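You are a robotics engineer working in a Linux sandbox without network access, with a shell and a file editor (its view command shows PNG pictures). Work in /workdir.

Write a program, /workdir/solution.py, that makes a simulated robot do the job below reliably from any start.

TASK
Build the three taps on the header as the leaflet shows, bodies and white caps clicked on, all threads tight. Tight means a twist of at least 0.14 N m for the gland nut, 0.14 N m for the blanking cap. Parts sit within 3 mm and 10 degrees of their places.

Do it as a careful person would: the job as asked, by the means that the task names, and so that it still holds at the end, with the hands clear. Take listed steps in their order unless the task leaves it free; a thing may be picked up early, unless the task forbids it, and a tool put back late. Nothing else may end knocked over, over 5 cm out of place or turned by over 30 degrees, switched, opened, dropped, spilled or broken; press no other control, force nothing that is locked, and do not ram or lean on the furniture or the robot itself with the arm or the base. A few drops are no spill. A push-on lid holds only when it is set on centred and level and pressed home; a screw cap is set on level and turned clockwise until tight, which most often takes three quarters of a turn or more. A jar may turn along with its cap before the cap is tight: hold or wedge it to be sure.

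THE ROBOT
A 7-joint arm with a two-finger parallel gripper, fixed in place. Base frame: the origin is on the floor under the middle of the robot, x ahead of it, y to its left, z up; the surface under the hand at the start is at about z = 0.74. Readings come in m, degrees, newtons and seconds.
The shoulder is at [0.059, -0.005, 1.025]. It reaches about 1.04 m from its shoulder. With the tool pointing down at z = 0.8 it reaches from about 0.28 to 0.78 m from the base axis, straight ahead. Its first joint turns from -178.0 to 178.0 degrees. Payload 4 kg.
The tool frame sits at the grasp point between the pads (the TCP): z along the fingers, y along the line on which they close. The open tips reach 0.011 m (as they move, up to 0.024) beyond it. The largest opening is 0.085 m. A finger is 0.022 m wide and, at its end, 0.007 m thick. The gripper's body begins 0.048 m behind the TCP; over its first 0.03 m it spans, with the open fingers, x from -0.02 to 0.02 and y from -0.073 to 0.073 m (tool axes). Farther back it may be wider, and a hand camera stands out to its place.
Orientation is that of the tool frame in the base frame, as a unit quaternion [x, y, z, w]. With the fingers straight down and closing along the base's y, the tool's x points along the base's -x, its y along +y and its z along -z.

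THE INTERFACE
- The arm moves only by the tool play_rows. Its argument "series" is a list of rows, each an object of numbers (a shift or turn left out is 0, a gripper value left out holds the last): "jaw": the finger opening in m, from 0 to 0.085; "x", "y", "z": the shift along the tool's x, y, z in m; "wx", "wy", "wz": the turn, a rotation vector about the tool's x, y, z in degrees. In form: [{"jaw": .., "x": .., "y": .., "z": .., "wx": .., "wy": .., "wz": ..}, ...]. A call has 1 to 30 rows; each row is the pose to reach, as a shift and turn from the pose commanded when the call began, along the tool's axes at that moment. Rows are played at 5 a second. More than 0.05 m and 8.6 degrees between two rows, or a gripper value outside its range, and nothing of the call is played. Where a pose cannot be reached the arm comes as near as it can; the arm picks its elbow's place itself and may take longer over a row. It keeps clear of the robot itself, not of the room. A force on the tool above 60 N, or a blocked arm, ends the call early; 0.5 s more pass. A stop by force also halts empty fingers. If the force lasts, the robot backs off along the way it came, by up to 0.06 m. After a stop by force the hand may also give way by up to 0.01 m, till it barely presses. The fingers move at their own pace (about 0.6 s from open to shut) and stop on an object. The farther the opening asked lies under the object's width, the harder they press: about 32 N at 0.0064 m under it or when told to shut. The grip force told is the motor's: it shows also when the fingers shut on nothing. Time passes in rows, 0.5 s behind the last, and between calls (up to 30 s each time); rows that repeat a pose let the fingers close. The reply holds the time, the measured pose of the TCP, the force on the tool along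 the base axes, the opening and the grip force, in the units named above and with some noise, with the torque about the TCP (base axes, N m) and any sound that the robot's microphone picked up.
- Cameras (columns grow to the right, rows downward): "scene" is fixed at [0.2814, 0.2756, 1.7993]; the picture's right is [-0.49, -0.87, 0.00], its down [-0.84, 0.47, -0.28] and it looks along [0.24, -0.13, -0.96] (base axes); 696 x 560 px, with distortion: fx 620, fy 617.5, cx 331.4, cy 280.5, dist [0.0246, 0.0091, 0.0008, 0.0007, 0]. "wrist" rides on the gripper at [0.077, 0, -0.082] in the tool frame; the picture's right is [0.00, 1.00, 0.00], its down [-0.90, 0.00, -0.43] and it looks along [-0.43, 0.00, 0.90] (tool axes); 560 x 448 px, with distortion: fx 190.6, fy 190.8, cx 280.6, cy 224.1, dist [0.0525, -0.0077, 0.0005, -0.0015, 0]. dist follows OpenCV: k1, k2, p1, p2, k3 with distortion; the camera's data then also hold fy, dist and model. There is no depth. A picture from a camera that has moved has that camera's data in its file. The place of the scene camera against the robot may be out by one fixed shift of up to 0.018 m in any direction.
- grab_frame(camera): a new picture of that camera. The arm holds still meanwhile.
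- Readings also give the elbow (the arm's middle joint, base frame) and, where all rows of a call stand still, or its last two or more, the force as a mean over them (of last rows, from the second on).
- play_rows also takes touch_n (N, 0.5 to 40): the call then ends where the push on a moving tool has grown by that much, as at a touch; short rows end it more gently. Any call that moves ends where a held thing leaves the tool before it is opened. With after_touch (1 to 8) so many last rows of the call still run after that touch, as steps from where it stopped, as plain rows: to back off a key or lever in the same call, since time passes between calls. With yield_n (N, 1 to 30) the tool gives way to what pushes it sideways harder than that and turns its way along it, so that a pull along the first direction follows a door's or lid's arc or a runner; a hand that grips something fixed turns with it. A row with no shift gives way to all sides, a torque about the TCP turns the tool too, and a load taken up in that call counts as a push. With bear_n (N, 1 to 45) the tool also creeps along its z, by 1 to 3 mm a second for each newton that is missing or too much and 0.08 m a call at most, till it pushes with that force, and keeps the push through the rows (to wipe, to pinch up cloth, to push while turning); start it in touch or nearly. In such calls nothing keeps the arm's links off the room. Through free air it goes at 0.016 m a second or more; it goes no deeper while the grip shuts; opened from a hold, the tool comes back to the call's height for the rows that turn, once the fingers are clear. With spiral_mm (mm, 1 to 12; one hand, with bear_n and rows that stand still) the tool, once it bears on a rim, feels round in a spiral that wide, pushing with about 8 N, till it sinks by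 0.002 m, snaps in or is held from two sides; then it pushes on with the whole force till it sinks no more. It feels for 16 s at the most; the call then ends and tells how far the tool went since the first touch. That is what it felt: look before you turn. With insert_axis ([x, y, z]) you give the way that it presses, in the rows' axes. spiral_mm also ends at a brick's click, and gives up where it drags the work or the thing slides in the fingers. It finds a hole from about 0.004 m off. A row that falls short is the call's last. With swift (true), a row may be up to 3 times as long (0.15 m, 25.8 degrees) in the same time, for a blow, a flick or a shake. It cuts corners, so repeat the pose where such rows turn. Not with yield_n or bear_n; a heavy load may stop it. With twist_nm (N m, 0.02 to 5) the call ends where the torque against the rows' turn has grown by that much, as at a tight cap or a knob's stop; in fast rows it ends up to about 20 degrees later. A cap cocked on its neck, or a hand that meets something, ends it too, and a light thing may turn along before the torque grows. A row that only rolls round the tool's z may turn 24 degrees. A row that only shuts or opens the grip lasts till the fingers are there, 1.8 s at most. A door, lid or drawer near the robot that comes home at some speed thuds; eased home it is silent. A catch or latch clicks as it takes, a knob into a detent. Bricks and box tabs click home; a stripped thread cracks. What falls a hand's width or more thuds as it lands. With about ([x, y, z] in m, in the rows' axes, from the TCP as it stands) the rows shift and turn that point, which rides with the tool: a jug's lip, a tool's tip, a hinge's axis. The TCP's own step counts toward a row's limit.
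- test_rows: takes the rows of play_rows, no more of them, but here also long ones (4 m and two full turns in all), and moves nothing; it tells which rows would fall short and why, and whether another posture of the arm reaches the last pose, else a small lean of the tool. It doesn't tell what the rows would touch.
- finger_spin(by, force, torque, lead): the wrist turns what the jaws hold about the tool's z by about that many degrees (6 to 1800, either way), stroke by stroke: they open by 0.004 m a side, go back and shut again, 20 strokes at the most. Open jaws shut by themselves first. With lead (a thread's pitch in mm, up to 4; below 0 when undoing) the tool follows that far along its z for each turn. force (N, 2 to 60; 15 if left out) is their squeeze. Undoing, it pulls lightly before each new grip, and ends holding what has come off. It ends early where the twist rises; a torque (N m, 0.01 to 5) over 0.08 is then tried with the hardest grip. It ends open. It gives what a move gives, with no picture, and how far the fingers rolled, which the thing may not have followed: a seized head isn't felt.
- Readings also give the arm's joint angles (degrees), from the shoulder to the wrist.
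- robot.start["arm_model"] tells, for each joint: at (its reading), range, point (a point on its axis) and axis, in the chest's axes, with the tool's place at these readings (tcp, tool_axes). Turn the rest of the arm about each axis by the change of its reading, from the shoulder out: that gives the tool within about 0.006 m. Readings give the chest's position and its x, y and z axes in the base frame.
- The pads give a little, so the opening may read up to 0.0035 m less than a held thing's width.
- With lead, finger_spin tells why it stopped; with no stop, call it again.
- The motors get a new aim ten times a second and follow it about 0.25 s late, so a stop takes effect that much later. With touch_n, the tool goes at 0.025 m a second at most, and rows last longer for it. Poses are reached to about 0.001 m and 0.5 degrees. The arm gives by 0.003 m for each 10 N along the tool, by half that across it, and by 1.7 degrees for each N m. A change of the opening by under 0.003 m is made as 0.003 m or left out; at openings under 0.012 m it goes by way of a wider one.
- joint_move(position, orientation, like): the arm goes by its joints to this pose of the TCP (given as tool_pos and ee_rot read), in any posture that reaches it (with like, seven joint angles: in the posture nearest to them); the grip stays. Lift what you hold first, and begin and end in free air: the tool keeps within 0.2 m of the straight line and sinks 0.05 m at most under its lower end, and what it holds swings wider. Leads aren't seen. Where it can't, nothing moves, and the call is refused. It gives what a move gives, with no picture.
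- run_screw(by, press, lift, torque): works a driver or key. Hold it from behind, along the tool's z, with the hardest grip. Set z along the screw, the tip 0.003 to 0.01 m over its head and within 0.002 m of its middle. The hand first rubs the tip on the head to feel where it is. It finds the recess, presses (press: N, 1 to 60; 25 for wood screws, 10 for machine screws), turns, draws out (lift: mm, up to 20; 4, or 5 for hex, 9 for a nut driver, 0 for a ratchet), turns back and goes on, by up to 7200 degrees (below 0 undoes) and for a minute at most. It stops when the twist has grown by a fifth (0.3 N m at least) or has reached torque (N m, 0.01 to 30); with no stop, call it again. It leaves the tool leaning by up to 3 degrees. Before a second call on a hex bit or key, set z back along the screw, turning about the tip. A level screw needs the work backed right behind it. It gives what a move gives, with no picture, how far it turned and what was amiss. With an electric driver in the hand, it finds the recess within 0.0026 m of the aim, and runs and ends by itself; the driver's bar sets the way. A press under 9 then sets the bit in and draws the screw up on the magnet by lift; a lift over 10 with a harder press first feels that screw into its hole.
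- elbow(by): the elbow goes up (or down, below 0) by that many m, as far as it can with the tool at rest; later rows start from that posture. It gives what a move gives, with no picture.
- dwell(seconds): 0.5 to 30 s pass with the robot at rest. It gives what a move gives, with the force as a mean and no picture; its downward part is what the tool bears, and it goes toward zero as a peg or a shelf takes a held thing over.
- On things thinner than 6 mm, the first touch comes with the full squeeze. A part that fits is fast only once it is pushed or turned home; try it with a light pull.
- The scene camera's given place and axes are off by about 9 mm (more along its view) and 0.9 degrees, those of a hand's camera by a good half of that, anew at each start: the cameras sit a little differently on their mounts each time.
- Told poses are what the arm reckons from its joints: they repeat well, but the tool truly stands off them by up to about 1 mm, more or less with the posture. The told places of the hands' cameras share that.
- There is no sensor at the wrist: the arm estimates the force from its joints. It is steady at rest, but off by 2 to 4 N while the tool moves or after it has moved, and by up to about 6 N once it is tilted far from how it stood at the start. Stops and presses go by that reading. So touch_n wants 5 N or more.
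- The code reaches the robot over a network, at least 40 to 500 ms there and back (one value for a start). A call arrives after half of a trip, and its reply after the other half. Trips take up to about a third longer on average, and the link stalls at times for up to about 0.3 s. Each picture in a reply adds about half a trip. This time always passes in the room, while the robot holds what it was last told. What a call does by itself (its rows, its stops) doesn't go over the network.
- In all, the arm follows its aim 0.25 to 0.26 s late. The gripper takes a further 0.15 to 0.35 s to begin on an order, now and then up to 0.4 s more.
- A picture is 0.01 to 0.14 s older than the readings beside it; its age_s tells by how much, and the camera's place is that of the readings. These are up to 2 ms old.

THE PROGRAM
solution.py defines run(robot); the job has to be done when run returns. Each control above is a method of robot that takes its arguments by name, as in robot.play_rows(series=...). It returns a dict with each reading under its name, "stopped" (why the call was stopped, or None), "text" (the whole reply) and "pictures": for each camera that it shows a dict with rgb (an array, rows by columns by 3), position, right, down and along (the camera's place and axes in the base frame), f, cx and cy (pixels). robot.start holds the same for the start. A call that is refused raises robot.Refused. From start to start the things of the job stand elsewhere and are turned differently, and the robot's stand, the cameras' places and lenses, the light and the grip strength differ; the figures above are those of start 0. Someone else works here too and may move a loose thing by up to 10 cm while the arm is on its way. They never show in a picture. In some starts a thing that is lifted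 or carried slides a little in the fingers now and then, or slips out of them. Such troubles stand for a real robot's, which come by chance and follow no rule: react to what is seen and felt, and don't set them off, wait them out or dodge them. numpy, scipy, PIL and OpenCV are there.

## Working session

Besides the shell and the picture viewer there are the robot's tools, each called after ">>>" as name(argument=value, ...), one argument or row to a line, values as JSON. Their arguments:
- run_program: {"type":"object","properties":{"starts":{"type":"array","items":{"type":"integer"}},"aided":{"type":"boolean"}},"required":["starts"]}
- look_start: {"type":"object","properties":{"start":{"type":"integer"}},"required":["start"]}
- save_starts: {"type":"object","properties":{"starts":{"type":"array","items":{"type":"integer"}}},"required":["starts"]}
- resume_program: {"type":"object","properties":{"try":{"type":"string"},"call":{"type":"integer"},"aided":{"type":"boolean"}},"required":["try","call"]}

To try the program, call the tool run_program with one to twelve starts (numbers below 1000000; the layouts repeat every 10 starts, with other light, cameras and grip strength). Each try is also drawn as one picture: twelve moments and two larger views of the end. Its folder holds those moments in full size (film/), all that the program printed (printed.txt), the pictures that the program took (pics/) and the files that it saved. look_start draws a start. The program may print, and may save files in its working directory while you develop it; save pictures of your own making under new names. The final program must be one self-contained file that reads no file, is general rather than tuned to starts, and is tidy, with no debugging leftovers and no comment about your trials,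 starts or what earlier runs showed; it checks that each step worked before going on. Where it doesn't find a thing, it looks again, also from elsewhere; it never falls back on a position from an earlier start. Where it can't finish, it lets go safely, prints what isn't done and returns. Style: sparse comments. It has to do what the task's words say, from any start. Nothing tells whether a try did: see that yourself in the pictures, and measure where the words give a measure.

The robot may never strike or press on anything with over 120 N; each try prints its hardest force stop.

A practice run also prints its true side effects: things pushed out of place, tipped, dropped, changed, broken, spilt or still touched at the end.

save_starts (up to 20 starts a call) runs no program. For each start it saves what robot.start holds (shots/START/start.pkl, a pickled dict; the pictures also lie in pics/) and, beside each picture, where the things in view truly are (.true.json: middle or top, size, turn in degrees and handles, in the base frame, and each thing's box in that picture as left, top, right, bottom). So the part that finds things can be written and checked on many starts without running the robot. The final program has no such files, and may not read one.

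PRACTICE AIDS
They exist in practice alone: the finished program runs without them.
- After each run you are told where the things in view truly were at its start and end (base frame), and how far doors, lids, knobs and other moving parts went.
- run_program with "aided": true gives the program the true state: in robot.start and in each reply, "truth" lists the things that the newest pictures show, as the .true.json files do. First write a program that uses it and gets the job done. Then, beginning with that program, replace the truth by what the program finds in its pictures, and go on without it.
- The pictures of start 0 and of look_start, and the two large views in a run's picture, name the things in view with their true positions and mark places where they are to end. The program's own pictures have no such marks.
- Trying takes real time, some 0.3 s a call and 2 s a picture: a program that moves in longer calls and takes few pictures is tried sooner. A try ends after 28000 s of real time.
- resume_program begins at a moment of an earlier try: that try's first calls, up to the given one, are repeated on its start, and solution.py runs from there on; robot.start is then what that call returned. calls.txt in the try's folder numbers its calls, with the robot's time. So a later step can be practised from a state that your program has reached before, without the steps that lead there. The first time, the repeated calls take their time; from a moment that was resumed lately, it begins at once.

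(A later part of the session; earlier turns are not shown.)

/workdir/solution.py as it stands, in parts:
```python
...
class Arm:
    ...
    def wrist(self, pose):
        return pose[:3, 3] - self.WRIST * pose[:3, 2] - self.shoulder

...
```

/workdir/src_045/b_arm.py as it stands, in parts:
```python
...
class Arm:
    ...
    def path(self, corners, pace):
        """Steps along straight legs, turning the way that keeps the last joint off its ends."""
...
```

>>> run_program(
  starts=[100,101,102,103,104,105,106,107,108,109,110,111],
)

```text
start 100: the program ran to its end; ended at 1330 s after 630 calls; force stops 0; side effects: none; picture: runs/046_start100/film.png
truly, at the start (base frame, m): tap header middle [0.529, 0.141, 0.775], turned -11.0 degrees; outlet seal middle [0.525, 0.482, 0.748], turned -90.0 degrees; tap spindle middle [0.52, -0.08, 0.772], turned -90.0 degrees; red wing handle middle [0.787, -0.116, 0.751], turned 153.0 degrees; outlet seal middle [0.525, 0.402, 0.748], turned -90.0 degrees; tap spindle middle [0.52, -0.16, 0.772], turned -90.0 degrees; blue wing handle middle [0.646, -0.201, 0.751], turned 22.0 degrees; outlet seal middle [0.525, 0.322, 0.748], turned -90.0 degrees; tap spindle middle [0.52, -0.24, 0.772], turned -90.0 degrees; orange wing handle middle [0.706, -0.082, 0.751], turned 165.0 degrees; tap body middle [0.746, 0.341, 0.769], turned 66.0 degrees; gland nut middle [0.796, 0.009, 0.748], turned -120.0 degrees; handle cap middle [0.65, -0.135, 0.751], turned -168.0 degrees; tap body middle [0.592, 0.551, 0.769], turned 89.0 degrees; gland nut middle [0.794, -0.186, 0.752], turned 148.0 degrees; handle cap middle [0.718, -0.036, 0.747], turned 170.0 degrees
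truly, at the end (base frame, m): tap header middle [0.529, 0.141, 0.775], turned -11.0 degrees; outlet seal middle [0.426, 0.177, 0.79], turned -63.0 degrees; red wing handle middle [0.426, 0.178, 0.856], turned 169.0 degrees; outlet seal middle [0.5, 0.162, 0.79], turned -107.0 degrees; blue wing handle middle [0.501, 0.163, 0.856], turned -12.0 degrees; outlet seal middle [0.575, 0.148, 0.79], turned 171.0 degrees; orange wing handle middle [0.575, 0.147, 0.856], turned 169.0 degrees; tap body middle [0.422, 0.157, 0.819], turned -11.0 degrees; gland nut middle [0.501, 0.162, 0.841], turned -101.0 degrees; handle cap middle [0.426, 0.177, 0.871], turned -135.0 degrees; tap body middle [0.496, 0.142, 0.819], turned -11.0 degrees; gland nut middle [0.426, 0.178, 0.841], turned 143.0 degrees; handle cap middle [0.575, 0.147, 0.871], turned -112.0 degrees; tap body middle [0.571, 0.127, 0.819], turned -10.0 degrees; gland nut middle [0.575, 0.147, 0.841], turned -50.0 degrees; handle cap middle [0.501, 0.162, 0.871], turned 44.0 degrees
The three taps are built and the spare outlet is capped.

start 101: the program ran to its end; ended at 2075 s after 946 calls; force stops 0; side effects: none; picture: runs/046_start101/film.png
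truly, at the start (base frame, m): tap header middle [0.575, 0.17, 0.775], turned -90.0 degrees; outlet seal middle [0.525, 0.532, 0.748], turned -90.0 degrees; tap spindle middle [0.52, -0.03, 0.772], turned -90.0 degrees; red wing handle middle [0.701, 0.056, 0.747], turned 64.0 degrees; outlet seal middle [0.525, 0.452, 0.748], turned -90.0 degrees; tap spindle middle [0.52, -0.11, 0.772], turned -90.0 degrees; blue wing handle middle [0.757, -0.122, 0.751], turned 173.0 degrees; outlet seal middle [0.525, 0.372, 0.748], turned -90.0 degrees; tap spindle middle [0.52, -0.19, 0.772], turned -90.0 degrees; orange wing handle middle [0.639, -0.106, 0.751], turned 142.0 degrees; tap body middle [0.557, 0.603, 0.769], turned -129.0 degrees; gland nut middle [0.617, -0.2, 0.752], turned 177.0 degrees; handle cap middle [0.769, 0.015, 0.747], turned 23.0 degrees; tap body middle [0.722, 0.564, 0.769], turned -7.0 degrees; gland nut middle [0.694, -0.181, 0.752], turned -142.0 degrees; handle cap middle [0.77, -0.074, 0.751], turned 62.0 degrees
truly, at the end (base frame, m): tap header middle [0.575, 0.17, 0.775], turned -90.0 degrees; outlet seal middle [0.59, 0.202, 0.79], turned -124.0 degrees; red wing handle middle [0.59, 0.278, 0.856], turned 91.0 degrees; outlet seal middle [0.59, 0.278, 0.79], turned -134.0 degrees; blue wing handle middle [0.59, 0.202, 0.856], turned 90.0 degrees; outlet seal middle [0.59, 0.126, 0.79], turned -111.0 degrees; orange wing handle middle [0.59, 0.126, 0.856], turned 90.0 degrees; tap body middle [0.569, 0.278, 0.819], turned -90.0 degrees; gland nut middle [0.59, 0.278, 0.841], turned -138.0 degrees; handle cap middle [0.59, 0.202, 0.871], turned 38.0 degrees; tap body middle [0.569, 0.126, 0.819], turned -90.0 degrees; gland nut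 middle [0.59, 0.126, 0.841], turned -106.0 degrees; handle cap middle [0.59, 0.278, 0.871], turned 62.0 degrees; tap body middle [0.569, 0.202, 0.819], turned -90.0 degrees; gland nut middle [0.59, 0.202, 0.841], turned 8.0 degrees; handle cap middle [0.59, 0.126, 0.871], turned -2.0 degrees
body on the HOT outlet: stopped in row 5: the held thing left the tool; the commanded pose is now the measured one
spindle on the HOT outlet: stopped in row 3: the held thing left the tool; the commanded pose is now the measured one
spindle on the HOT outlet: it has slid in the fingers
spindle on the HOT outlet: stopped in row 15: the held thing left the tool; the commanded pose is now the measured one
spindle on the HOT outlet: something is in the way of the fingers
spindle on the HOT outlet: something is in the way of the fingers
The three taps are built and the spare outlet is capped.

start 102: the program ran to its end; ended at 1457 s after 628 calls; force stops 0; side effects: none; picture: runs/046_start102/film.png
truly, at the start (base frame, m): tap header middle [0.575, -0.03, 0.775], turned -90.0 degrees; outlet seal middle [0.517, 0.331, 0.748], turned -89.0 degrees; tap spindle middle [0.52, -0.23, 0.772], turned -90.0 degrees; red wing handle middle [0.776, -0.135, 0.747], turned -153.0 degrees; outlet seal middle [0.519, 0.251, 0.748], turned -89.0 degrees; tap spindle middle [0.52, -0.31, 0.772], turned -90.0 degrees; blue wing handle middle [0.721, -0.271, 0.751], turned 19.0 degrees; outlet seal middle [0.521, 0.171, 0.748], turned -89.0 degrees; tap spindle middle [0.52, -0.39, 0.772], turned -90.0 degrees; orange wing handle middle [0.791, -0.223, 0.751], turned 12.0 degrees; tap body middle [0.684, 0.37, 0.769], turned 42.0 degrees; gland nut middle [0.699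, -0.383, 0.752], turned 76.0 degrees; handle cap middle [0.785, -0.291, 0.751], turned -139.0 degrees; tap body middle [0.604, 0.261, 0.769], turned 21.0 degrees; gland nut middle [0.65, -0.317, 0.752], turned -173.0 degrees; handle cap middle [0.695, -0.141, 0.747], turned 158.0 degrees
truly, at the end (base frame, m): tap header middle [0.575, -0.03, 0.775], turned -90.0 degrees; outlet seal middle [0.59, 0.002, 0.79], turned -145.0 degrees; red wing handle middle [0.59, 0.079, 0.856], turned 90.0 degrees; outlet seal middle [0.59, 0.079, 0.79], turned -145.0 degrees; blue wing handle middle [0.59, 0.003, 0.856], turned -90.0 degrees; outlet seal middle [0.591, -0.074, 0.79], turned -115.0 degrees; orange wing handle middle [0.59, -0.074, 0.856], turned -90.0 degrees; tap body middle [0.569, 0.078, 0.819], turned -90.0 degrees; gland nut middle [0.59, 0.002, 0.841], turned 46.0 degrees; handle cap middle [0.59, 0.078, 0.871], turned 160.0 degrees; tap body middle [0.569, 0.002, 0.819], turned -90.0 degrees; gland nut middle [0.59, -0.074, 0.841], turned -157.0 degrees; handle cap middle [0.59, 0.003, 0.871], turned 172.0 degrees; tap body middle [0.569, -0.073, 0.819], turned -91.0 degrees; gland nut middle [0.59, 0.078, 0.841], turned 114.0 degrees; handle cap middle [0.59, -0.074, 0.871], turned -171.0 degrees
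The three taps are built and the spare outlet is capped.

start 103: the program ran to its end; ended at 2038 s after 1013 calls; force stops 0; side effects: none; picture: runs/046_start103/film.png
truly, at the start (base frame, m): tap header middle [0.636, -0.09, 0.775], turned -20.0 degrees; outlet seal middle [0.524, 0.238, 0.748], turned -91.0 degrees; tap spindle middle [0.52, -0.33, 0.772], turned -90.0 degrees; red wing handle middle [0.69, -0.237, 0.747], turned 98.0 degrees; outlet seal middle [0.522, 0.158, 0.748], turned -91.0 degrees; tap spindle middle [0.52, -0.41, 0.772], turned -90.0 degrees; blue wing handle middle [0.74, -0.442, 0.751], turned 27.0 degrees; outlet seal middle [0.52, 0.078, 0.748], turned -91.0 degrees; tap spindle middle [0.52, -0.49, 0.772], turned -90.0 degrees; orange wing handle middle [0.636, -0.48, 0.751], turned 123.0 degrees; tap body middle [0.713, 0.268, 0.769], turned -148.0 degrees; gland nut middle [0.747, -0.317, 0.752], turned -95.0 degrees; handle cap middle [0.75, -0.253, 0.747], turned -102.0 degrees; tap body middle [0.625, 0.16, 0.769], turned -11.0 degrees; gland nut middle [0.58, -0.41, 0.752], turned -90.0 degrees; handle cap middle [0.58, -0.348, 0.751], turned -110.0 degrees
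truly, at the end (base frame, m): tap header middle [0.636, -0.09, 0.775], turned -20.0 degrees; outlet seal middle [0.682, -0.091, 0.79], turned -37.0 degrees; red wing handle middle [0.54, -0.039, 0.856], turned 160.0 degrees; outlet seal middle [0.611, -0.065, 0.79], turned -109.0 degrees; blue wing handle middle [0.611, -0.065, 0.856], turned 160.0 degrees; orange wing handle middle [0.682, -0.09, 0.856], turned 160.0 degrees; tap body middle [0.533, -0.059, 0.819], turned -18.0 degrees; gland nut middle [0.682, -0.091, 0.841], turned -24.0 degrees; handle cap middle [0.682, -0.091, 0.871], turned 129.0 degrees; tap body middle [0.604, -0.085, 0.819], turned -20.0 degrees; gland nut middle [0.611, -0.065, 0.841], turned -65.0 degrees; handle cap middle [0.611, -0.065, 0.871], turned 110.0 degrees; tap body middle [0.675, -0.111, 0.819], turned -20.0 degrees; gland nut middle [0.54, -0.039, 0.841], turned 66.0 degrees; handle cap middle [0.54, -0.039, 0.871], turned 135.0 degrees; blanking cap middle [0.746, -0.114, 0.805], turned 165.0 degrees
seal on the RINSE outlet: the seal is no longer there
white cap on the COLD outlet: it has slid in the fingers
white cap on the COLD outlet: it has slid in the fingers
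white cap on the RINSE outlet: the fingers missed the white cap
white cap on the RINSE outlet: it has slid in the fingers
The three taps are built and the spare outlet is capped.

start 104: the program ran to its end; ended at 2038 s after 855 calls; force stops 0; side effects: none; picture: runs/046_start104/film.png
truly, at the start (base frame, m): tap header middle [0.575, -0.03, 0.775], turned -90.0 degrees; outlet seal middle [0.525, 0.332, 0.748], turned -90.0 degrees; tap spindle middle [0.52, -0.23, 0.772], turned -90.0 degrees; red wing handle middle [0.679, -0.398, 0.751], turned -106.0 degrees; outlet seal middle [0.525, 0.252, 0.748], turned -90.0 degrees; tap spindle middle [0.52, -0.31, 0.772], turned -90.0 degrees; blue wing handle middle [0.58, -0.324, 0.751], turned -86.0 degrees; outlet seal middle [0.525, 0.172, 0.748], turned -90.0 degrees; tap spindle middle [0.52, -0.39, 0.772], turned -90.0 degrees; orange wing handle middle [0.609, -0.401, 0.751], turned 115.0 degrees; tap body middle [0.703, 0.342, 0.769], turned -59.0 degrees; gland nut middle [0.734, -0.147, 0.748], turned 83.0 degrees; handle cap middle [0.659, -0.244, 0.751], turned -78.0 degrees; tap body middle [0.601, 0.246, 0.769], turned -75.0 degrees; gland nut middle [0.727, -0.086, 0.748], turned 134.0 degrees; handle cap middle [0.754, -0.403, 0.751], turned -78.0 degrees
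truly, at the end (base frame, m): tap header middle [0.575, -0.03, 0.775], turned -90.0 degrees; outlet seal middle [0.589, 0.002, 0.79], turned -161.0 degrees; red wing handle middle [0.59, 0.078, 0.856], turned -90.0 degrees; outlet seal middle [0.59, 0.078, 0.79], turned -132.0 degrees; blue wing handle middle [0.59, 0.002, 0.856], turned -90.0 degrees; outlet seal middle [0.591, -0.074, 0.79], turned -110.0 degrees; orange wing handle middle [0.59, -0.074, 0.856], turned 90.0 degrees; tap body middle [0.569, 0.078, 0.819], turned -90.0 degrees; gland nut middle [0.59, -0.074, 0.841], turned 83.0 degrees; handle cap middle [0.59, -0.074, 0.871], turned -63.0 degrees; tap body middle [0.569, 0.002, 0.819], turned -90.0 degrees; gland nut middle [0.59, 0.002, 0.841], turned 148.0 degrees; handle cap middle [0.59, 0.078, 0.871], turned -123.0 degrees; tap body middle [0.569, -0.074, 0.819], turned -90.0 degrees; gland nut middle [0.59, 0.078, 0.841], turned 173.0 degrees; handle cap middle [0.59, 0.002, 0.871], turned -30.0 degrees
body on the RINSE outlet: stopped in row 6: the held thing left the tool; the commanded pose is now the measured one
spindle on the HOT outlet: it does not go home
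spindle on the COLD outlet: it has slid in the fingers
white cap on the COLD outlet: the white cap is no longer there
The three taps are built and the spare outlet is capped.

start 105: the program ran to its end; ended at 2389 s after 1102 calls; force stops 0; side effects: none; picture: runs/046_start105/film.png
truly, at the start (base frame, m): tap header middle [0.573, -0.132, 0.775], turned -90.0 degrees; outlet seal middle [0.521, 0.251, 0.748], turned -91.0 degrees; tap spindle middle [0.52, -0.33, 0.772], turned -90.0 degrees; red wing handle middle [0.764, -0.484, 0.751], turned 162.0 degrees; outlet seal middle [0.52, 0.171, 0.748], turned -91.0 degrees; tap spindle middle [0.52, -0.41, 0.772], turned -90.0 degrees; blue wing handle middle [0.703, -0.251, 0.747], turned 153.0 degrees; outlet seal middle [0.519, 0.091, 0.748], turned -91.0 degrees; tap spindle middle [0.52, -0.49, 0.772], turned -90.0 degrees; orange wing handle middle [0.638, -0.404, 0.751], turned 82.0 degrees; tap body middle [0.722, 0.13, 0.769], turned 16.0 degrees; gland nut middle [0.767, -0.39, 0.752], turned -173.0 degrees; handle cap middle [0.704, -0.184, 0.747], turned -103.0 degrees; tap body middle [0.596, 0.158, 0.769], turned -127.0 degrees; gland nut middle [0.67, -0.334, 0.752], turned -1.0 degrees; handle cap middle [0.74, -0.435, 0.751], turned -123.0 degrees
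truly, at the end (base frame, m): tap header middle [0.573, -0.132, 0.775], turned -90.0 degrees; red wing handle middle [0.588, -0.024, 0.856], turned 90.0 degrees; outlet seal middle [0.588, -0.1, 0.79], turned -152.0 degrees; blue wing handle middle [0.588, -0.1, 0.856], turned 90.0 degrees; outlet seal middle [0.588, -0.176, 0.79], turned -120.0 degrees; orange wing handle middle [0.588, -0.176, 0.856], turned 90.0 degrees; tap body middle [0.567, -0.024, 0.819], turned -90.0 degrees; gland nut middle [0.588, -0.024, 0.841], turned 126.0 degrees; handle cap middle [0.588, -0.1, 0.871], turned 105.0 degrees; tap body middle [0.567, -0.176, 0.819], turned -90.0 degrees; gland nut middle [0.588, -0.1, 0.841], turned 14.0 degrees; handle cap middle [0.588, -0.024, 0.871], turned 177.0 degrees; tap body middle [0.567, -0.1, 0.819], turned -90.0 degrees; gland nut middle [0.588, -0.176, 0.841], turned -75.0 degrees; handle cap middle [0.588, -0.176, 0.871], turned -167.0 degrees; blanking cap middle [0.588, -0.244, 0.805], turned 49.0 degrees
body on the COLD outlet: the body is no longer there
body on the RINSE outlet: the body is no longer there
body on the RINSE outlet: no body is to be seen
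body on the RINSE outlet: the fingers missed the body
body on the RINSE outlet: no body is to be seen
body on the RINSE outlet: no body is to be seen
body on the RINSE outlet: no body is to be seen
white cap on the COLD outlet: it has slid in the fingers
The three taps are built and the spare outlet is capped.

start 106: the program ran to its end; ended at 1361 s after 646 calls; force stops 0; side effects: none; picture: runs/046_start106/film.png
truly, at the start (base frame, m): tap header middle [0.659, 0.003, 0.775], turned -5.0 degrees; outlet seal middle [0.495, 0.335, 0.748], turned -87.0 degrees; tap spindle middle [0.52, -0.23, 0.772], turned -90.0 degrees; red wing handle middle [0.751, -0.115, 0.747], turned 115.0 degrees; outlet seal middle [0.5, 0.256, 0.748], turned -87.0 degrees; tap spindle middle [0.52, -0.31, 0.772], turned -90.0 degrees; blue wing handle middle [0.734, -0.339, 0.751], turned 121.0 degrees; outlet seal middle [0.505, 0.176, 0.748], turned -87.0 degrees; tap spindle middle [0.52, -0.39, 0.772], turned -90.0 degrees; orange wing handle middle [0.64, -0.23, 0.751], turned -90.0 degrees; tap body middle [0.632, 0.365, 0.769], turned 75.0 degrees; gland nut middle [0.58, -0.23, 0.752], turned -90.0 degrees; handle cap middle [0.7, -0.143, 0.747], turned -148.0 degrees; tap body middle [0.605, 0.225, 0.77], turned 164.0 degrees; gland nut middle [0.636, -0.391, 0.752], turned -122.0 degrees; handle cap middle [0.586, -0.32, 0.751], turned 131.0 degrees
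truly, at the end (base frame, m): tap header middle [0.659, 0.003, 0.775], turned -5.0 degrees; outlet seal middle [0.704, 0.014, 0.79], turned -126.0 degrees; red wing handle middle [0.552, 0.027, 0.856], turned 175.0 degrees; blue wing handle middle [0.628, 0.021, 0.856], turned 175.0 degrees; outlet seal middle [0.628, 0.021, 0.79], turned 176.0 degrees; orange wing handle middle [0.704, 0.015, 0.856], turned -5.0 degrees; tap body middle [0.626, 0.0, 0.819], turned -5.0 degrees; gland nut middle [0.552, 0.027, 0.841], turned -19.0 degrees; handle cap middle [0.704, 0.015, 0.871], turned -138.0 degrees; tap body middle [0.703, -0.007, 0.819], turned -3.0 degrees; gland nut middle [0.628, 0.021, 0.841], turned -82.0 degrees; handle cap middle [0.629, 0.021, 0.872], turned 171.0 degrees; tap body middle [0.551, 0.006, 0.819], turned -5.0 degrees; gland nut middle [0.704, 0.014, 0.841], turned 18.0 degrees; handle cap middle [0.552, 0.027, 0.871], turned 166.0 degrees; blanking cap middle [0.772, 0.009, 0.805], turned -171.0 degrees
The three taps are built and the spare outlet is capped.

start 107: the program ran to its end; ended at 1208 s after 617 calls; force stops 0; side effects: none; picture: runs/046_start107/film.png
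truly, at the start (base frame, m): tap header middle [0.628, 0.024, 0.775], turned -3.0 degrees; outlet seal middle [0.517, 0.375, 0.748], turned -88.0 degrees; tap spindle middle [0.52, -0.18, 0.772], turned -90.0 degrees; red wing handle middle [0.684, -0.33, 0.751], turned -90.0 degrees; outlet seal middle [0.52, 0.295, 0.748], turned -88.0 degrees; tap spindle middle [0.52, -0.26, 0.772], turned -90.0 degrees; blue wing handle middle [0.739, -0.262, 0.751], turned 110.0 degrees; outlet seal middle [0.523, 0.215, 0.748], turned -88.0 degrees; tap spindle middle [0.52, -0.34, 0.772], turned -90.0 degrees; orange wing handle middle [0.715, -0.194, 0.751], turned 14.0 degrees; tap body middle [0.607, 0.443, 0.769], turned -100.0 degrees; gland nut middle [0.635, -0.341, 0.752], turned 71.0 degrees; handle cap middle [0.794, -0.336, 0.751], turned -26.0 degrees; tap body middle [0.72, 0.369, 0.769], turned 94.0 degrees; gland nut middle [0.58, -0.26, 0.752], turned -90.0 degrees; handle cap middle [0.606, -0.207, 0.751], turned -2.0 degrees
truly, at the end (base frame, m): tap header middle [0.628, 0.024, 0.775], turned -3.0 degrees; outlet seal middle [0.521, 0.044, 0.79], turned -75.0 degrees; red wing handle middle [0.521, 0.045, 0.856], turned -3.0 degrees; outlet seal middle [0.597, 0.04, 0.79], turned -133.0 degrees; blue wing handle middle [0.597, 0.041, 0.856], turned 177.0 degrees; outlet seal middle [0.673, 0.036, 0.79], turned 178.0 degrees; orange wing handle middle [0.673, 0.036, 0.856], turned -3.0 degrees; tap body middle [0.595, 0.02, 0.819], turned -5.0 degrees; gland nut middle [0.597, 0.041, 0.841], turned 113.0 degrees; handle cap middle [0.521, 0.045, 0.871], turned -30.0 degrees; tap body middle [0.52, 0.024, 0.819], turned -3.0 degrees; gland nut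 middle [0.521, 0.045, 0.841], turned -63.0 degrees; handle cap middle [0.673, 0.036, 0.871], turned 25.0 degrees; tap body middle [0.671, 0.015, 0.819], turned -5.0 degrees; gland nut middle [0.673, 0.036, 0.841], turned 162.0 degrees; handle cap middle [0.597, 0.041, 0.871], turned 72.0 degrees
The three taps are built and the spare outlet is capped.

start 108: the program ran to its end; ended at 1436 s after 646 calls; force stops 0; side effects: none; picture: runs/046_start108/film.png
truly, at the start (base frame, m): tap header middle [0.575, 0.12, 0.775], turned -90.0 degrees; outlet seal middle [0.515, 0.488, 0.748], turned -87.0 degrees; tap spindle middle [0.52, -0.08, 0.772], turned -90.0 degrees; red wing handle middle [0.725, -0.134, 0.751], turned -82.0 degrees; outlet seal middle [0.518, 0.408, 0.748], turned -87.0 degrees; tap spindle middle [0.52, -0.16, 0.772], turned -90.0 degrees; blue wing handle middle [0.685, 0.051, 0.747], turned -74.0 degrees; outlet seal middle [0.522, 0.329, 0.748], turned -87.0 degrees; tap spindle middle [0.52, -0.24, 0.772], turned -90.0 degrees; orange wing handle middle [0.788, -0.102, 0.751], turned 73.0 degrees; tap body middle [0.601, 0.51, 0.77], turned 58.0 degrees; gland nut middle [0.605, -0.137, 0.752], turned 63.0 degrees; handle cap middle [0.728, 0.041, 0.747], turned -48.0 degrees; tap body middle [0.745, 0.498, 0.769], turned 62.0 degrees; gland nut middle [0.683, -0.211, 0.752], turned -179.0 degrees; handle cap middle [0.791, 0.047, 0.747], turned 25.0 degrees
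truly, at the end (base frame, m): tap header middle [0.575, 0.12, 0.775], turned -90.0 degrees; outlet seal middle [0.59, 0.152, 0.79], turned -133.0 degrees; red wing handle middle [0.59, 0.228, 0.856], turned -91.0 degrees; outlet seal middle [0.59, 0.228, 0.79], turned -142.0 degrees; blue wing handle middle [0.59, 0.152, 0.856], turned -90.0 degrees; outlet seal middle [0.59, 0.076, 0.79], turned -104.0 degrees; orange wing handle middle [0.59, 0.076, 0.856], turned 90.0 degrees; tap body middle [0.569, 0.152, 0.819], turned -90.0 degrees; gland nut middle [0.59, 0.076, 0.841], turned 93.0 degrees; handle cap middle [0.59, 0.076, 0.871], turned -49.0 degrees; tap body middle [0.569, 0.229, 0.819], turned -91.0 degrees; gland nut middle [0.59, 0.152, 0.841], turned -149.0 degrees; handle cap middle [0.59, 0.152, 0.871], turned -21.0 degrees; tap body middle [0.569, 0.076, 0.819], turned -90.0 degrees; gland nut middle [0.59, 0.228, 0.841], turned -34.0 degrees; handle cap middle [0.59, 0.228, 0.871], turned 133.0 degrees
seal on the COLD outlet: the seal is no longer there
The three taps are built and the spare outlet is capped.

start 109: the program ran to its end; ended at 1334 s after 660 calls; force stops 0; side effects: none; picture: runs/046_start109/film.png
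truly, at the start (base frame, m): tap header middle [0.575, -0.03, 0.775], turned -90.0 degrees; outlet seal middle [0.521, 0.339, 0.748], turned -92.0 degrees; tap spindle middle [0.52, -0.23, 0.772], turned -90.0 degrees; red wing handle middle [0.79, -0.272, 0.751], turned 140.0 degrees; outlet seal middle [0.519, 0.259, 0.748], turned -92.0 degrees; tap spindle middle [0.52, -0.31, 0.772], turned -90.0 degrees; blue wing handle middle [0.711, -0.32, 0.751], turned 176.0 degrees; outlet seal middle [0.517, 0.179, 0.748], turned -92.0 degrees; tap spindle middle [0.52, -0.39, 0.772], turned -90.0 degrees; orange wing handle middle [0.574, -0.311, 0.751], turned 37.0 degrees; tap body middle [0.655, 0.378, 0.769], turned 6.0 degrees; gland nut middle [0.698, -0.13, 0.748], turned 6.0 degrees; handle cap middle [0.751, -0.125, 0.747], turned -176.0 degrees; tap body middle [0.751, 0.216, 0.769], turned 130.0 degrees; gland nut middle [0.786, -0.363, 0.752], turned -166.0 degrees; handle cap middle [0.785, -0.121, 0.747], turned -176.0 degrees
truly, at the end (base frame, m): tap header middle [0.575, -0.03, 0.775], turned -90.0 degrees; outlet seal middle [0.59, -0.074, 0.79], turned -139.0 degrees; red wing handle middle [0.59, 0.078, 0.856], turned 89.0 degrees; outlet seal middle [0.59, 0.078, 0.79], turned -114.0 degrees; blue wing handle middle [0.59, 0.002, 0.856], turned 89.0 degrees; orange wing handle middle [0.59, -0.074, 0.856], turned 90.0 degrees; tap body middle [0.569, 0.078, 0.819], turned -90.0 degrees; gland nut middle [0.59, -0.074, 0.841], turned 6.0 degrees; handle cap middle [0.59, -0.074, 0.871], turned 169.0 degrees; tap body middle [0.569, 0.002, 0.819], turned -91.0 degrees; gland nut middle [0.59, 0.078, 0.841], turned 119.0 degrees; handle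 cap middle [0.59, 0.078, 0.871], turned 139.0 degrees; tap body middle [0.569, -0.074, 0.819], turned -89.0 degrees; gland nut middle [0.59, 0.002, 0.841], turned 19.0 degrees; handle cap middle [0.59, 0.002, 0.871], turned -175.0 degrees; blanking cap middle [0.59, -0.142, 0.805], turned 137.0 degrees
The three taps are built and the spare outlet is capped.

start 110: the program ran to its end; ended at 1464 s after 694 calls; force stops 0; side effects: none; picture: runs/046_start110/film.png
truly, at the start (base frame, m): tap header middle [0.529, 0.141, 0.775], turned -11.0 degrees; outlet seal middle [0.525, 0.482, 0.748], turned -90.0 degrees; tap spindle middle [0.52, -0.08, 0.772], turned -90.0 degrees; red wing handle middle [0.787, -0.116, 0.751], turned 153.0 degrees; outlet seal middle [0.525, 0.402, 0.748], turned -90.0 degrees; tap spindle middle [0.52, -0.16, 0.772], turned -90.0 degrees; blue wing handle middle [0.646, -0.201, 0.751], turned 22.0 degrees; outlet seal middle [0.525, 0.322, 0.748], turned -90.0 degrees; tap spindle middle [0.52, -0.24, 0.772], turned -90.0 degrees; orange wing handle middle [0.706, -0.082, 0.751], turned 165.0 degrees; tap body middle [0.746, 0.341, 0.769], turned 66.0 degrees; gland nut middle [0.796, 0.009, 0.748], turned -120.0 degrees; handle cap middle [0.65, -0.135, 0.751], turned -168.0 degrees; tap body middle [0.592, 0.551, 0.769], turned 89.0 degrees; gland nut middle [0.794, -0.186, 0.752], turned 148.0 degrees; handle cap middle [0.718, -0.036, 0.747], turned 170.0 degrees
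truly, at the end (base frame, m): tap header middle [0.529, 0.141, 0.775], turned -11.0 degrees; outlet seal middle [0.574, 0.147, 0.79], turned -62.0 degrees; red wing handle middle [0.426, 0.177, 0.856], turned 169.0 degrees; outlet seal middle [0.426, 0.177, 0.79], turned -65.0 degrees; blue wing handle middle [0.5, 0.162, 0.856], turned -11.0 degrees; outlet seal middle [0.501, 0.162, 0.79], turned 117.0 degrees; orange wing handle middle [0.575, 0.147, 0.856], turned 169.0 degrees; tap body middle [0.422, 0.157, 0.819], turned -11.0 degrees; gland nut middle [0.5, 0.162, 0.841], turned -102.0 degrees; handle cap middle [0.426, 0.177, 0.871], turned -135.0 degrees; tap body middle [0.496, 0.142, 0.819], turned -12.0 degrees; gland nut middle [0.426, 0.177, 0.841], turned 136.0 degrees; handle cap middle [0.575, 0.147, 0.871], turned -112.0 degrees; tap body middle [0.571, 0.127, 0.819], turned -11.0 degrees; gland nut middle [0.575, 0.147, 0.841], turned -65.0 degrees; handle cap middle [0.5, 0.162, 0.871], turned 44.0 degrees
seal on the COLD outlet: it has slid in the fingers
red handle on the HOT outlet: the red handle is no longer there
The three taps are built and the spare outlet is capped.

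start 111: the program ran to its end; ended at 1659 s after 769 calls; force stops 0; side effects: none; picture: runs/046_start111/film.png
truly, at the start (base frame, m): tap header middle [0.575, 0.17, 0.775], turned -90.0 degrees; outlet seal middle [0.525, 0.532, 0.748], turned -90.0 degrees; tap spindle middle [0.52, -0.03, 0.772], turned -90.0 degrees; red wing handle middle [0.701, 0.056, 0.747], turned 64.0 degrees; outlet seal middle [0.525, 0.452, 0.748], turned -90.0 degrees; tap spindle middle [0.52, -0.11, 0.772], turned -90.0 degrees; blue wing handle middle [0.757, -0.122, 0.751], turned 173.0 degrees; outlet seal middle [0.525, 0.372, 0.748], turned -90.0 degrees; tap spindle middle [0.52, -0.19, 0.772], turned -90.0 degrees; orange wing handle middle [0.639, -0.106, 0.751], turned 142.0 degrees; tap body middle [0.557, 0.603, 0.769], turned -129.0 degrees; gland nut middle [0.617, -0.2, 0.752], turned 177.0 degrees; handle cap middle [0.769, 0.015, 0.747], turned 23.0 degrees; tap body middle [0.722, 0.564, 0.769], turned -7.0 degrees; gland nut middle [0.694, -0.181, 0.752], turned -142.0 degrees; handle cap middle [0.77, -0.074, 0.751], turned 62.0 degrees
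truly, at the end (base frame, m): tap header middle [0.575, 0.17, 0.775], turned -90.0 degrees; outlet seal middle [0.59, 0.202, 0.79], turned -143.0 degrees; red wing handle middle [0.59, 0.278, 0.856], turned 90.0 degrees; outlet seal middle [0.591, 0.278, 0.79], turned -131.0 degrees; blue wing handle middle [0.59, 0.202, 0.856], turned 90.0 degrees; outlet seal middle [0.59, 0.126, 0.79], turned -120.0 degrees; orange wing handle middle [0.59, 0.126, 0.856], turned 90.0 degrees; tap body middle [0.569, 0.202, 0.819], turned -90.0 degrees; gland nut middle [0.59, 0.278, 0.841], turned -138.0 degrees; handle cap middle [0.59, 0.278, 0.871], turned 38.0 degrees; tap body middle [0.569, 0.278, 0.819], turned -91.0 degrees; gland nut middle [0.59, 0.202, 0.841], turned -112.0 degrees; handle cap middle [0.59, 0.202, 0.871], turned 167.0 degrees; tap body middle [0.569, 0.126, 0.819], turned -89.0 degrees; gland nut middle [0.59, 0.126, 0.841], turned 8.0 degrees; handle cap middle [0.59, 0.126, 0.871], turned -3.0 degrees
white cap on the HOT outlet: it has slid in the fingers
The three taps are built and the spare outlet is capped.
```

```bash
cd /workdir && ls runs | tail -15 && ls runs/046_start104 && wc -l solution.py && grep -n -i -E "truth|open\(|debug|start [0-9]|imwrite|pickle" solution.py | head
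```

```text
045_start224
045_start227
045_start228
046_start100
046_start101
046_start102
046_start103
046_start104
046_start105
046_start106
046_start107
046_start108
046_start109
046_start110
046_start111
calls.txt
film
film.png
pics
printed.txt
solution.py
1569 solution.py
```

View /workdir/runs/046_start104/film.png

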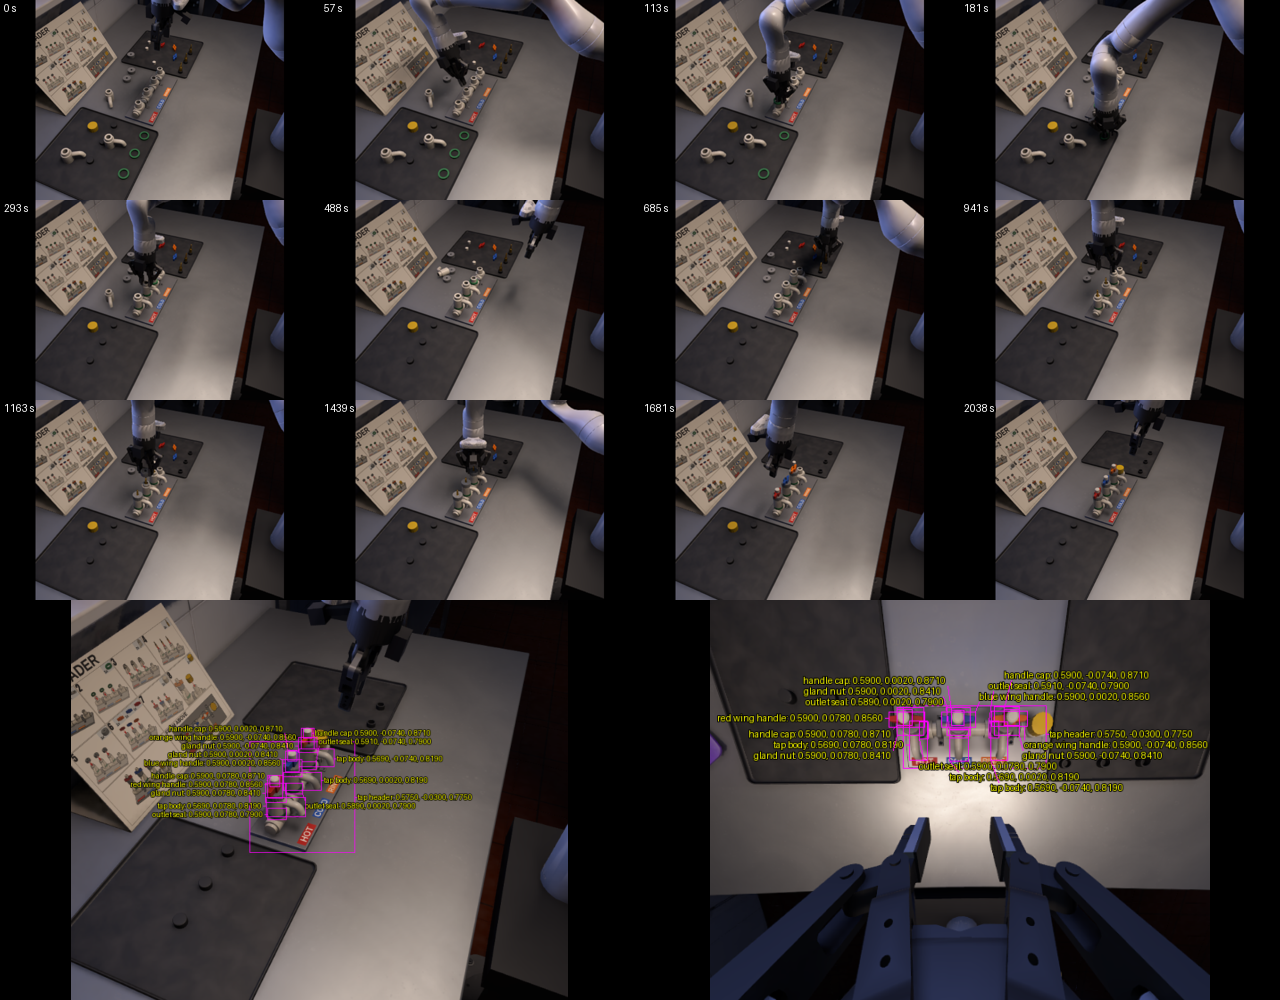

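```bash
cd /workdir && ls runs/046_start104/film | head -30; ls runs/046_start104/pics | tail -6; cmp solution.py runs/046_start104/solution.py && echo same
python3 - <<'E'
import glob, cv2, numpy as np
ims=[]
for s in range(100,112):
    f=sorted(glob.glob(f'/workdir/runs/046_start{s}/pics/*wrist.png'))[-1]
    im=cv2.imread(f)[60:260,140:420]
    im=cv2.resize(im,None,fx=1.7,fy=1.7,interpolation=cv2.INTER_CUBIC)
    cv2.putText(im,str(s),(5,20),0,0.7,(0,255,255),2)
    ims.append(im)
cv2.imwrite('/tmp/ends046.png',np.vstack([np.hstack(ims[i:i+3]) for i in range(0,12,3)]))
E
```

```text
00_0s.png
01_57s.png
02_113s.png
03_181s.png
04_293s.png
05_488s.png
06_685s.png
07_941s.png
08_1163s.png
09_1439s.png
10_1681s.png
11_2038s.png
913_wrist.json
913_wrist.png
915_wrist.json
915_wrist.png
917_wrist.json
917_wrist.png
same
```

View /tmp/ends046.png

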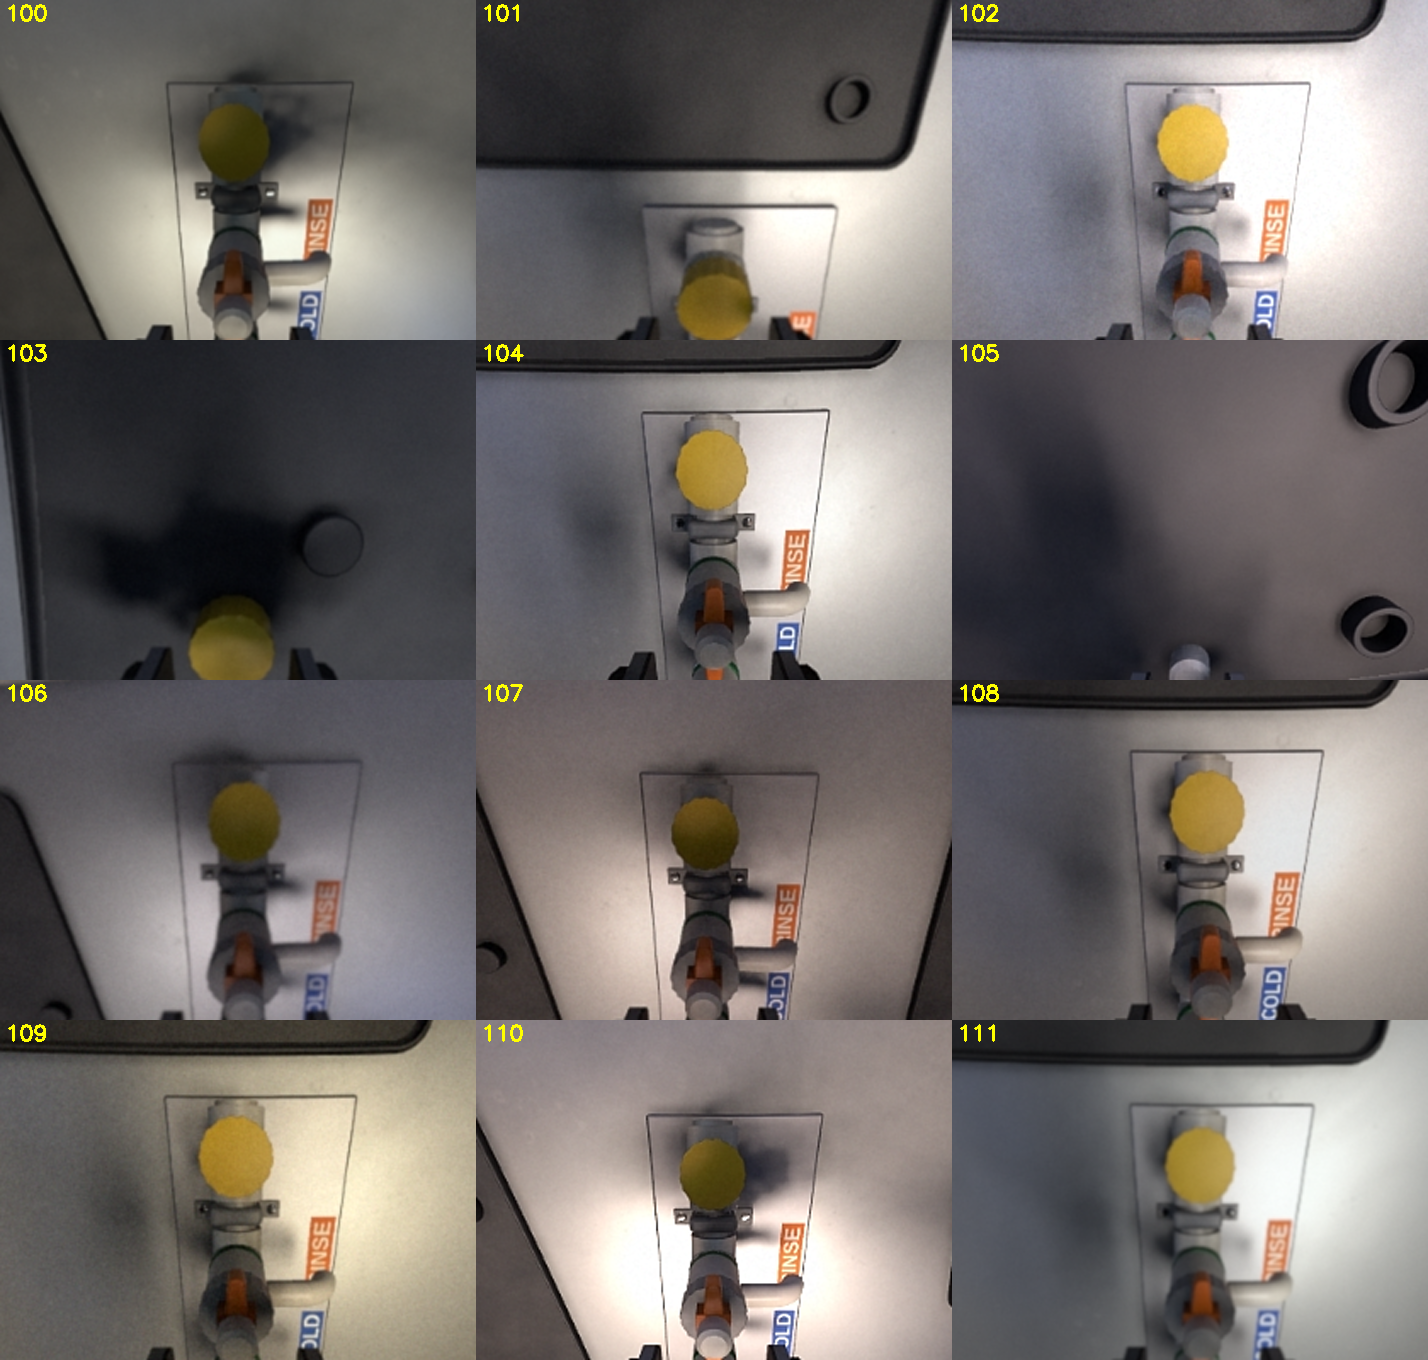

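```bash
cd /workdir && python3 - <<'E'
import glob, cv2, numpy as np, os
ims=[]
for s in range(100,112):
    f=sorted(glob.glob(f'/workdir/runs/046_start{s}/film/*.png'))[-1]
    n=max(int(os.path.basename(p).split('_')[0]) for p in glob.glob(f'/workdir/runs/046_start{s}/pics/*wrist.png'))
    print(s,os.path.basename(f),n)
    im=cv2.imread(f)[60:460,100:560].copy()
    cv2.putText(im,str(s),(5,20),0,0.7,(0,255,255),2)
    ims.append(im)
cv2.imwrite('/tmp/ends046b.png',np.vstack([np.hstack(ims[i:i+4]) for i in range(0,12,4)]))
E
```

```text
100 11_1330s.png 686
101 11_2075s.png 1005
102 11_1457s.png 685
103 11_2038s.png 1075
104 11_2038s.png 917
105 11_2389s.png 1165
106 11_1361s.png 702
107 11_1208s.png 672
108 11_1436s.png 701
109 11_1334s.png 715
110 11_1464s.png 747
111 11_1659s.png 830
```

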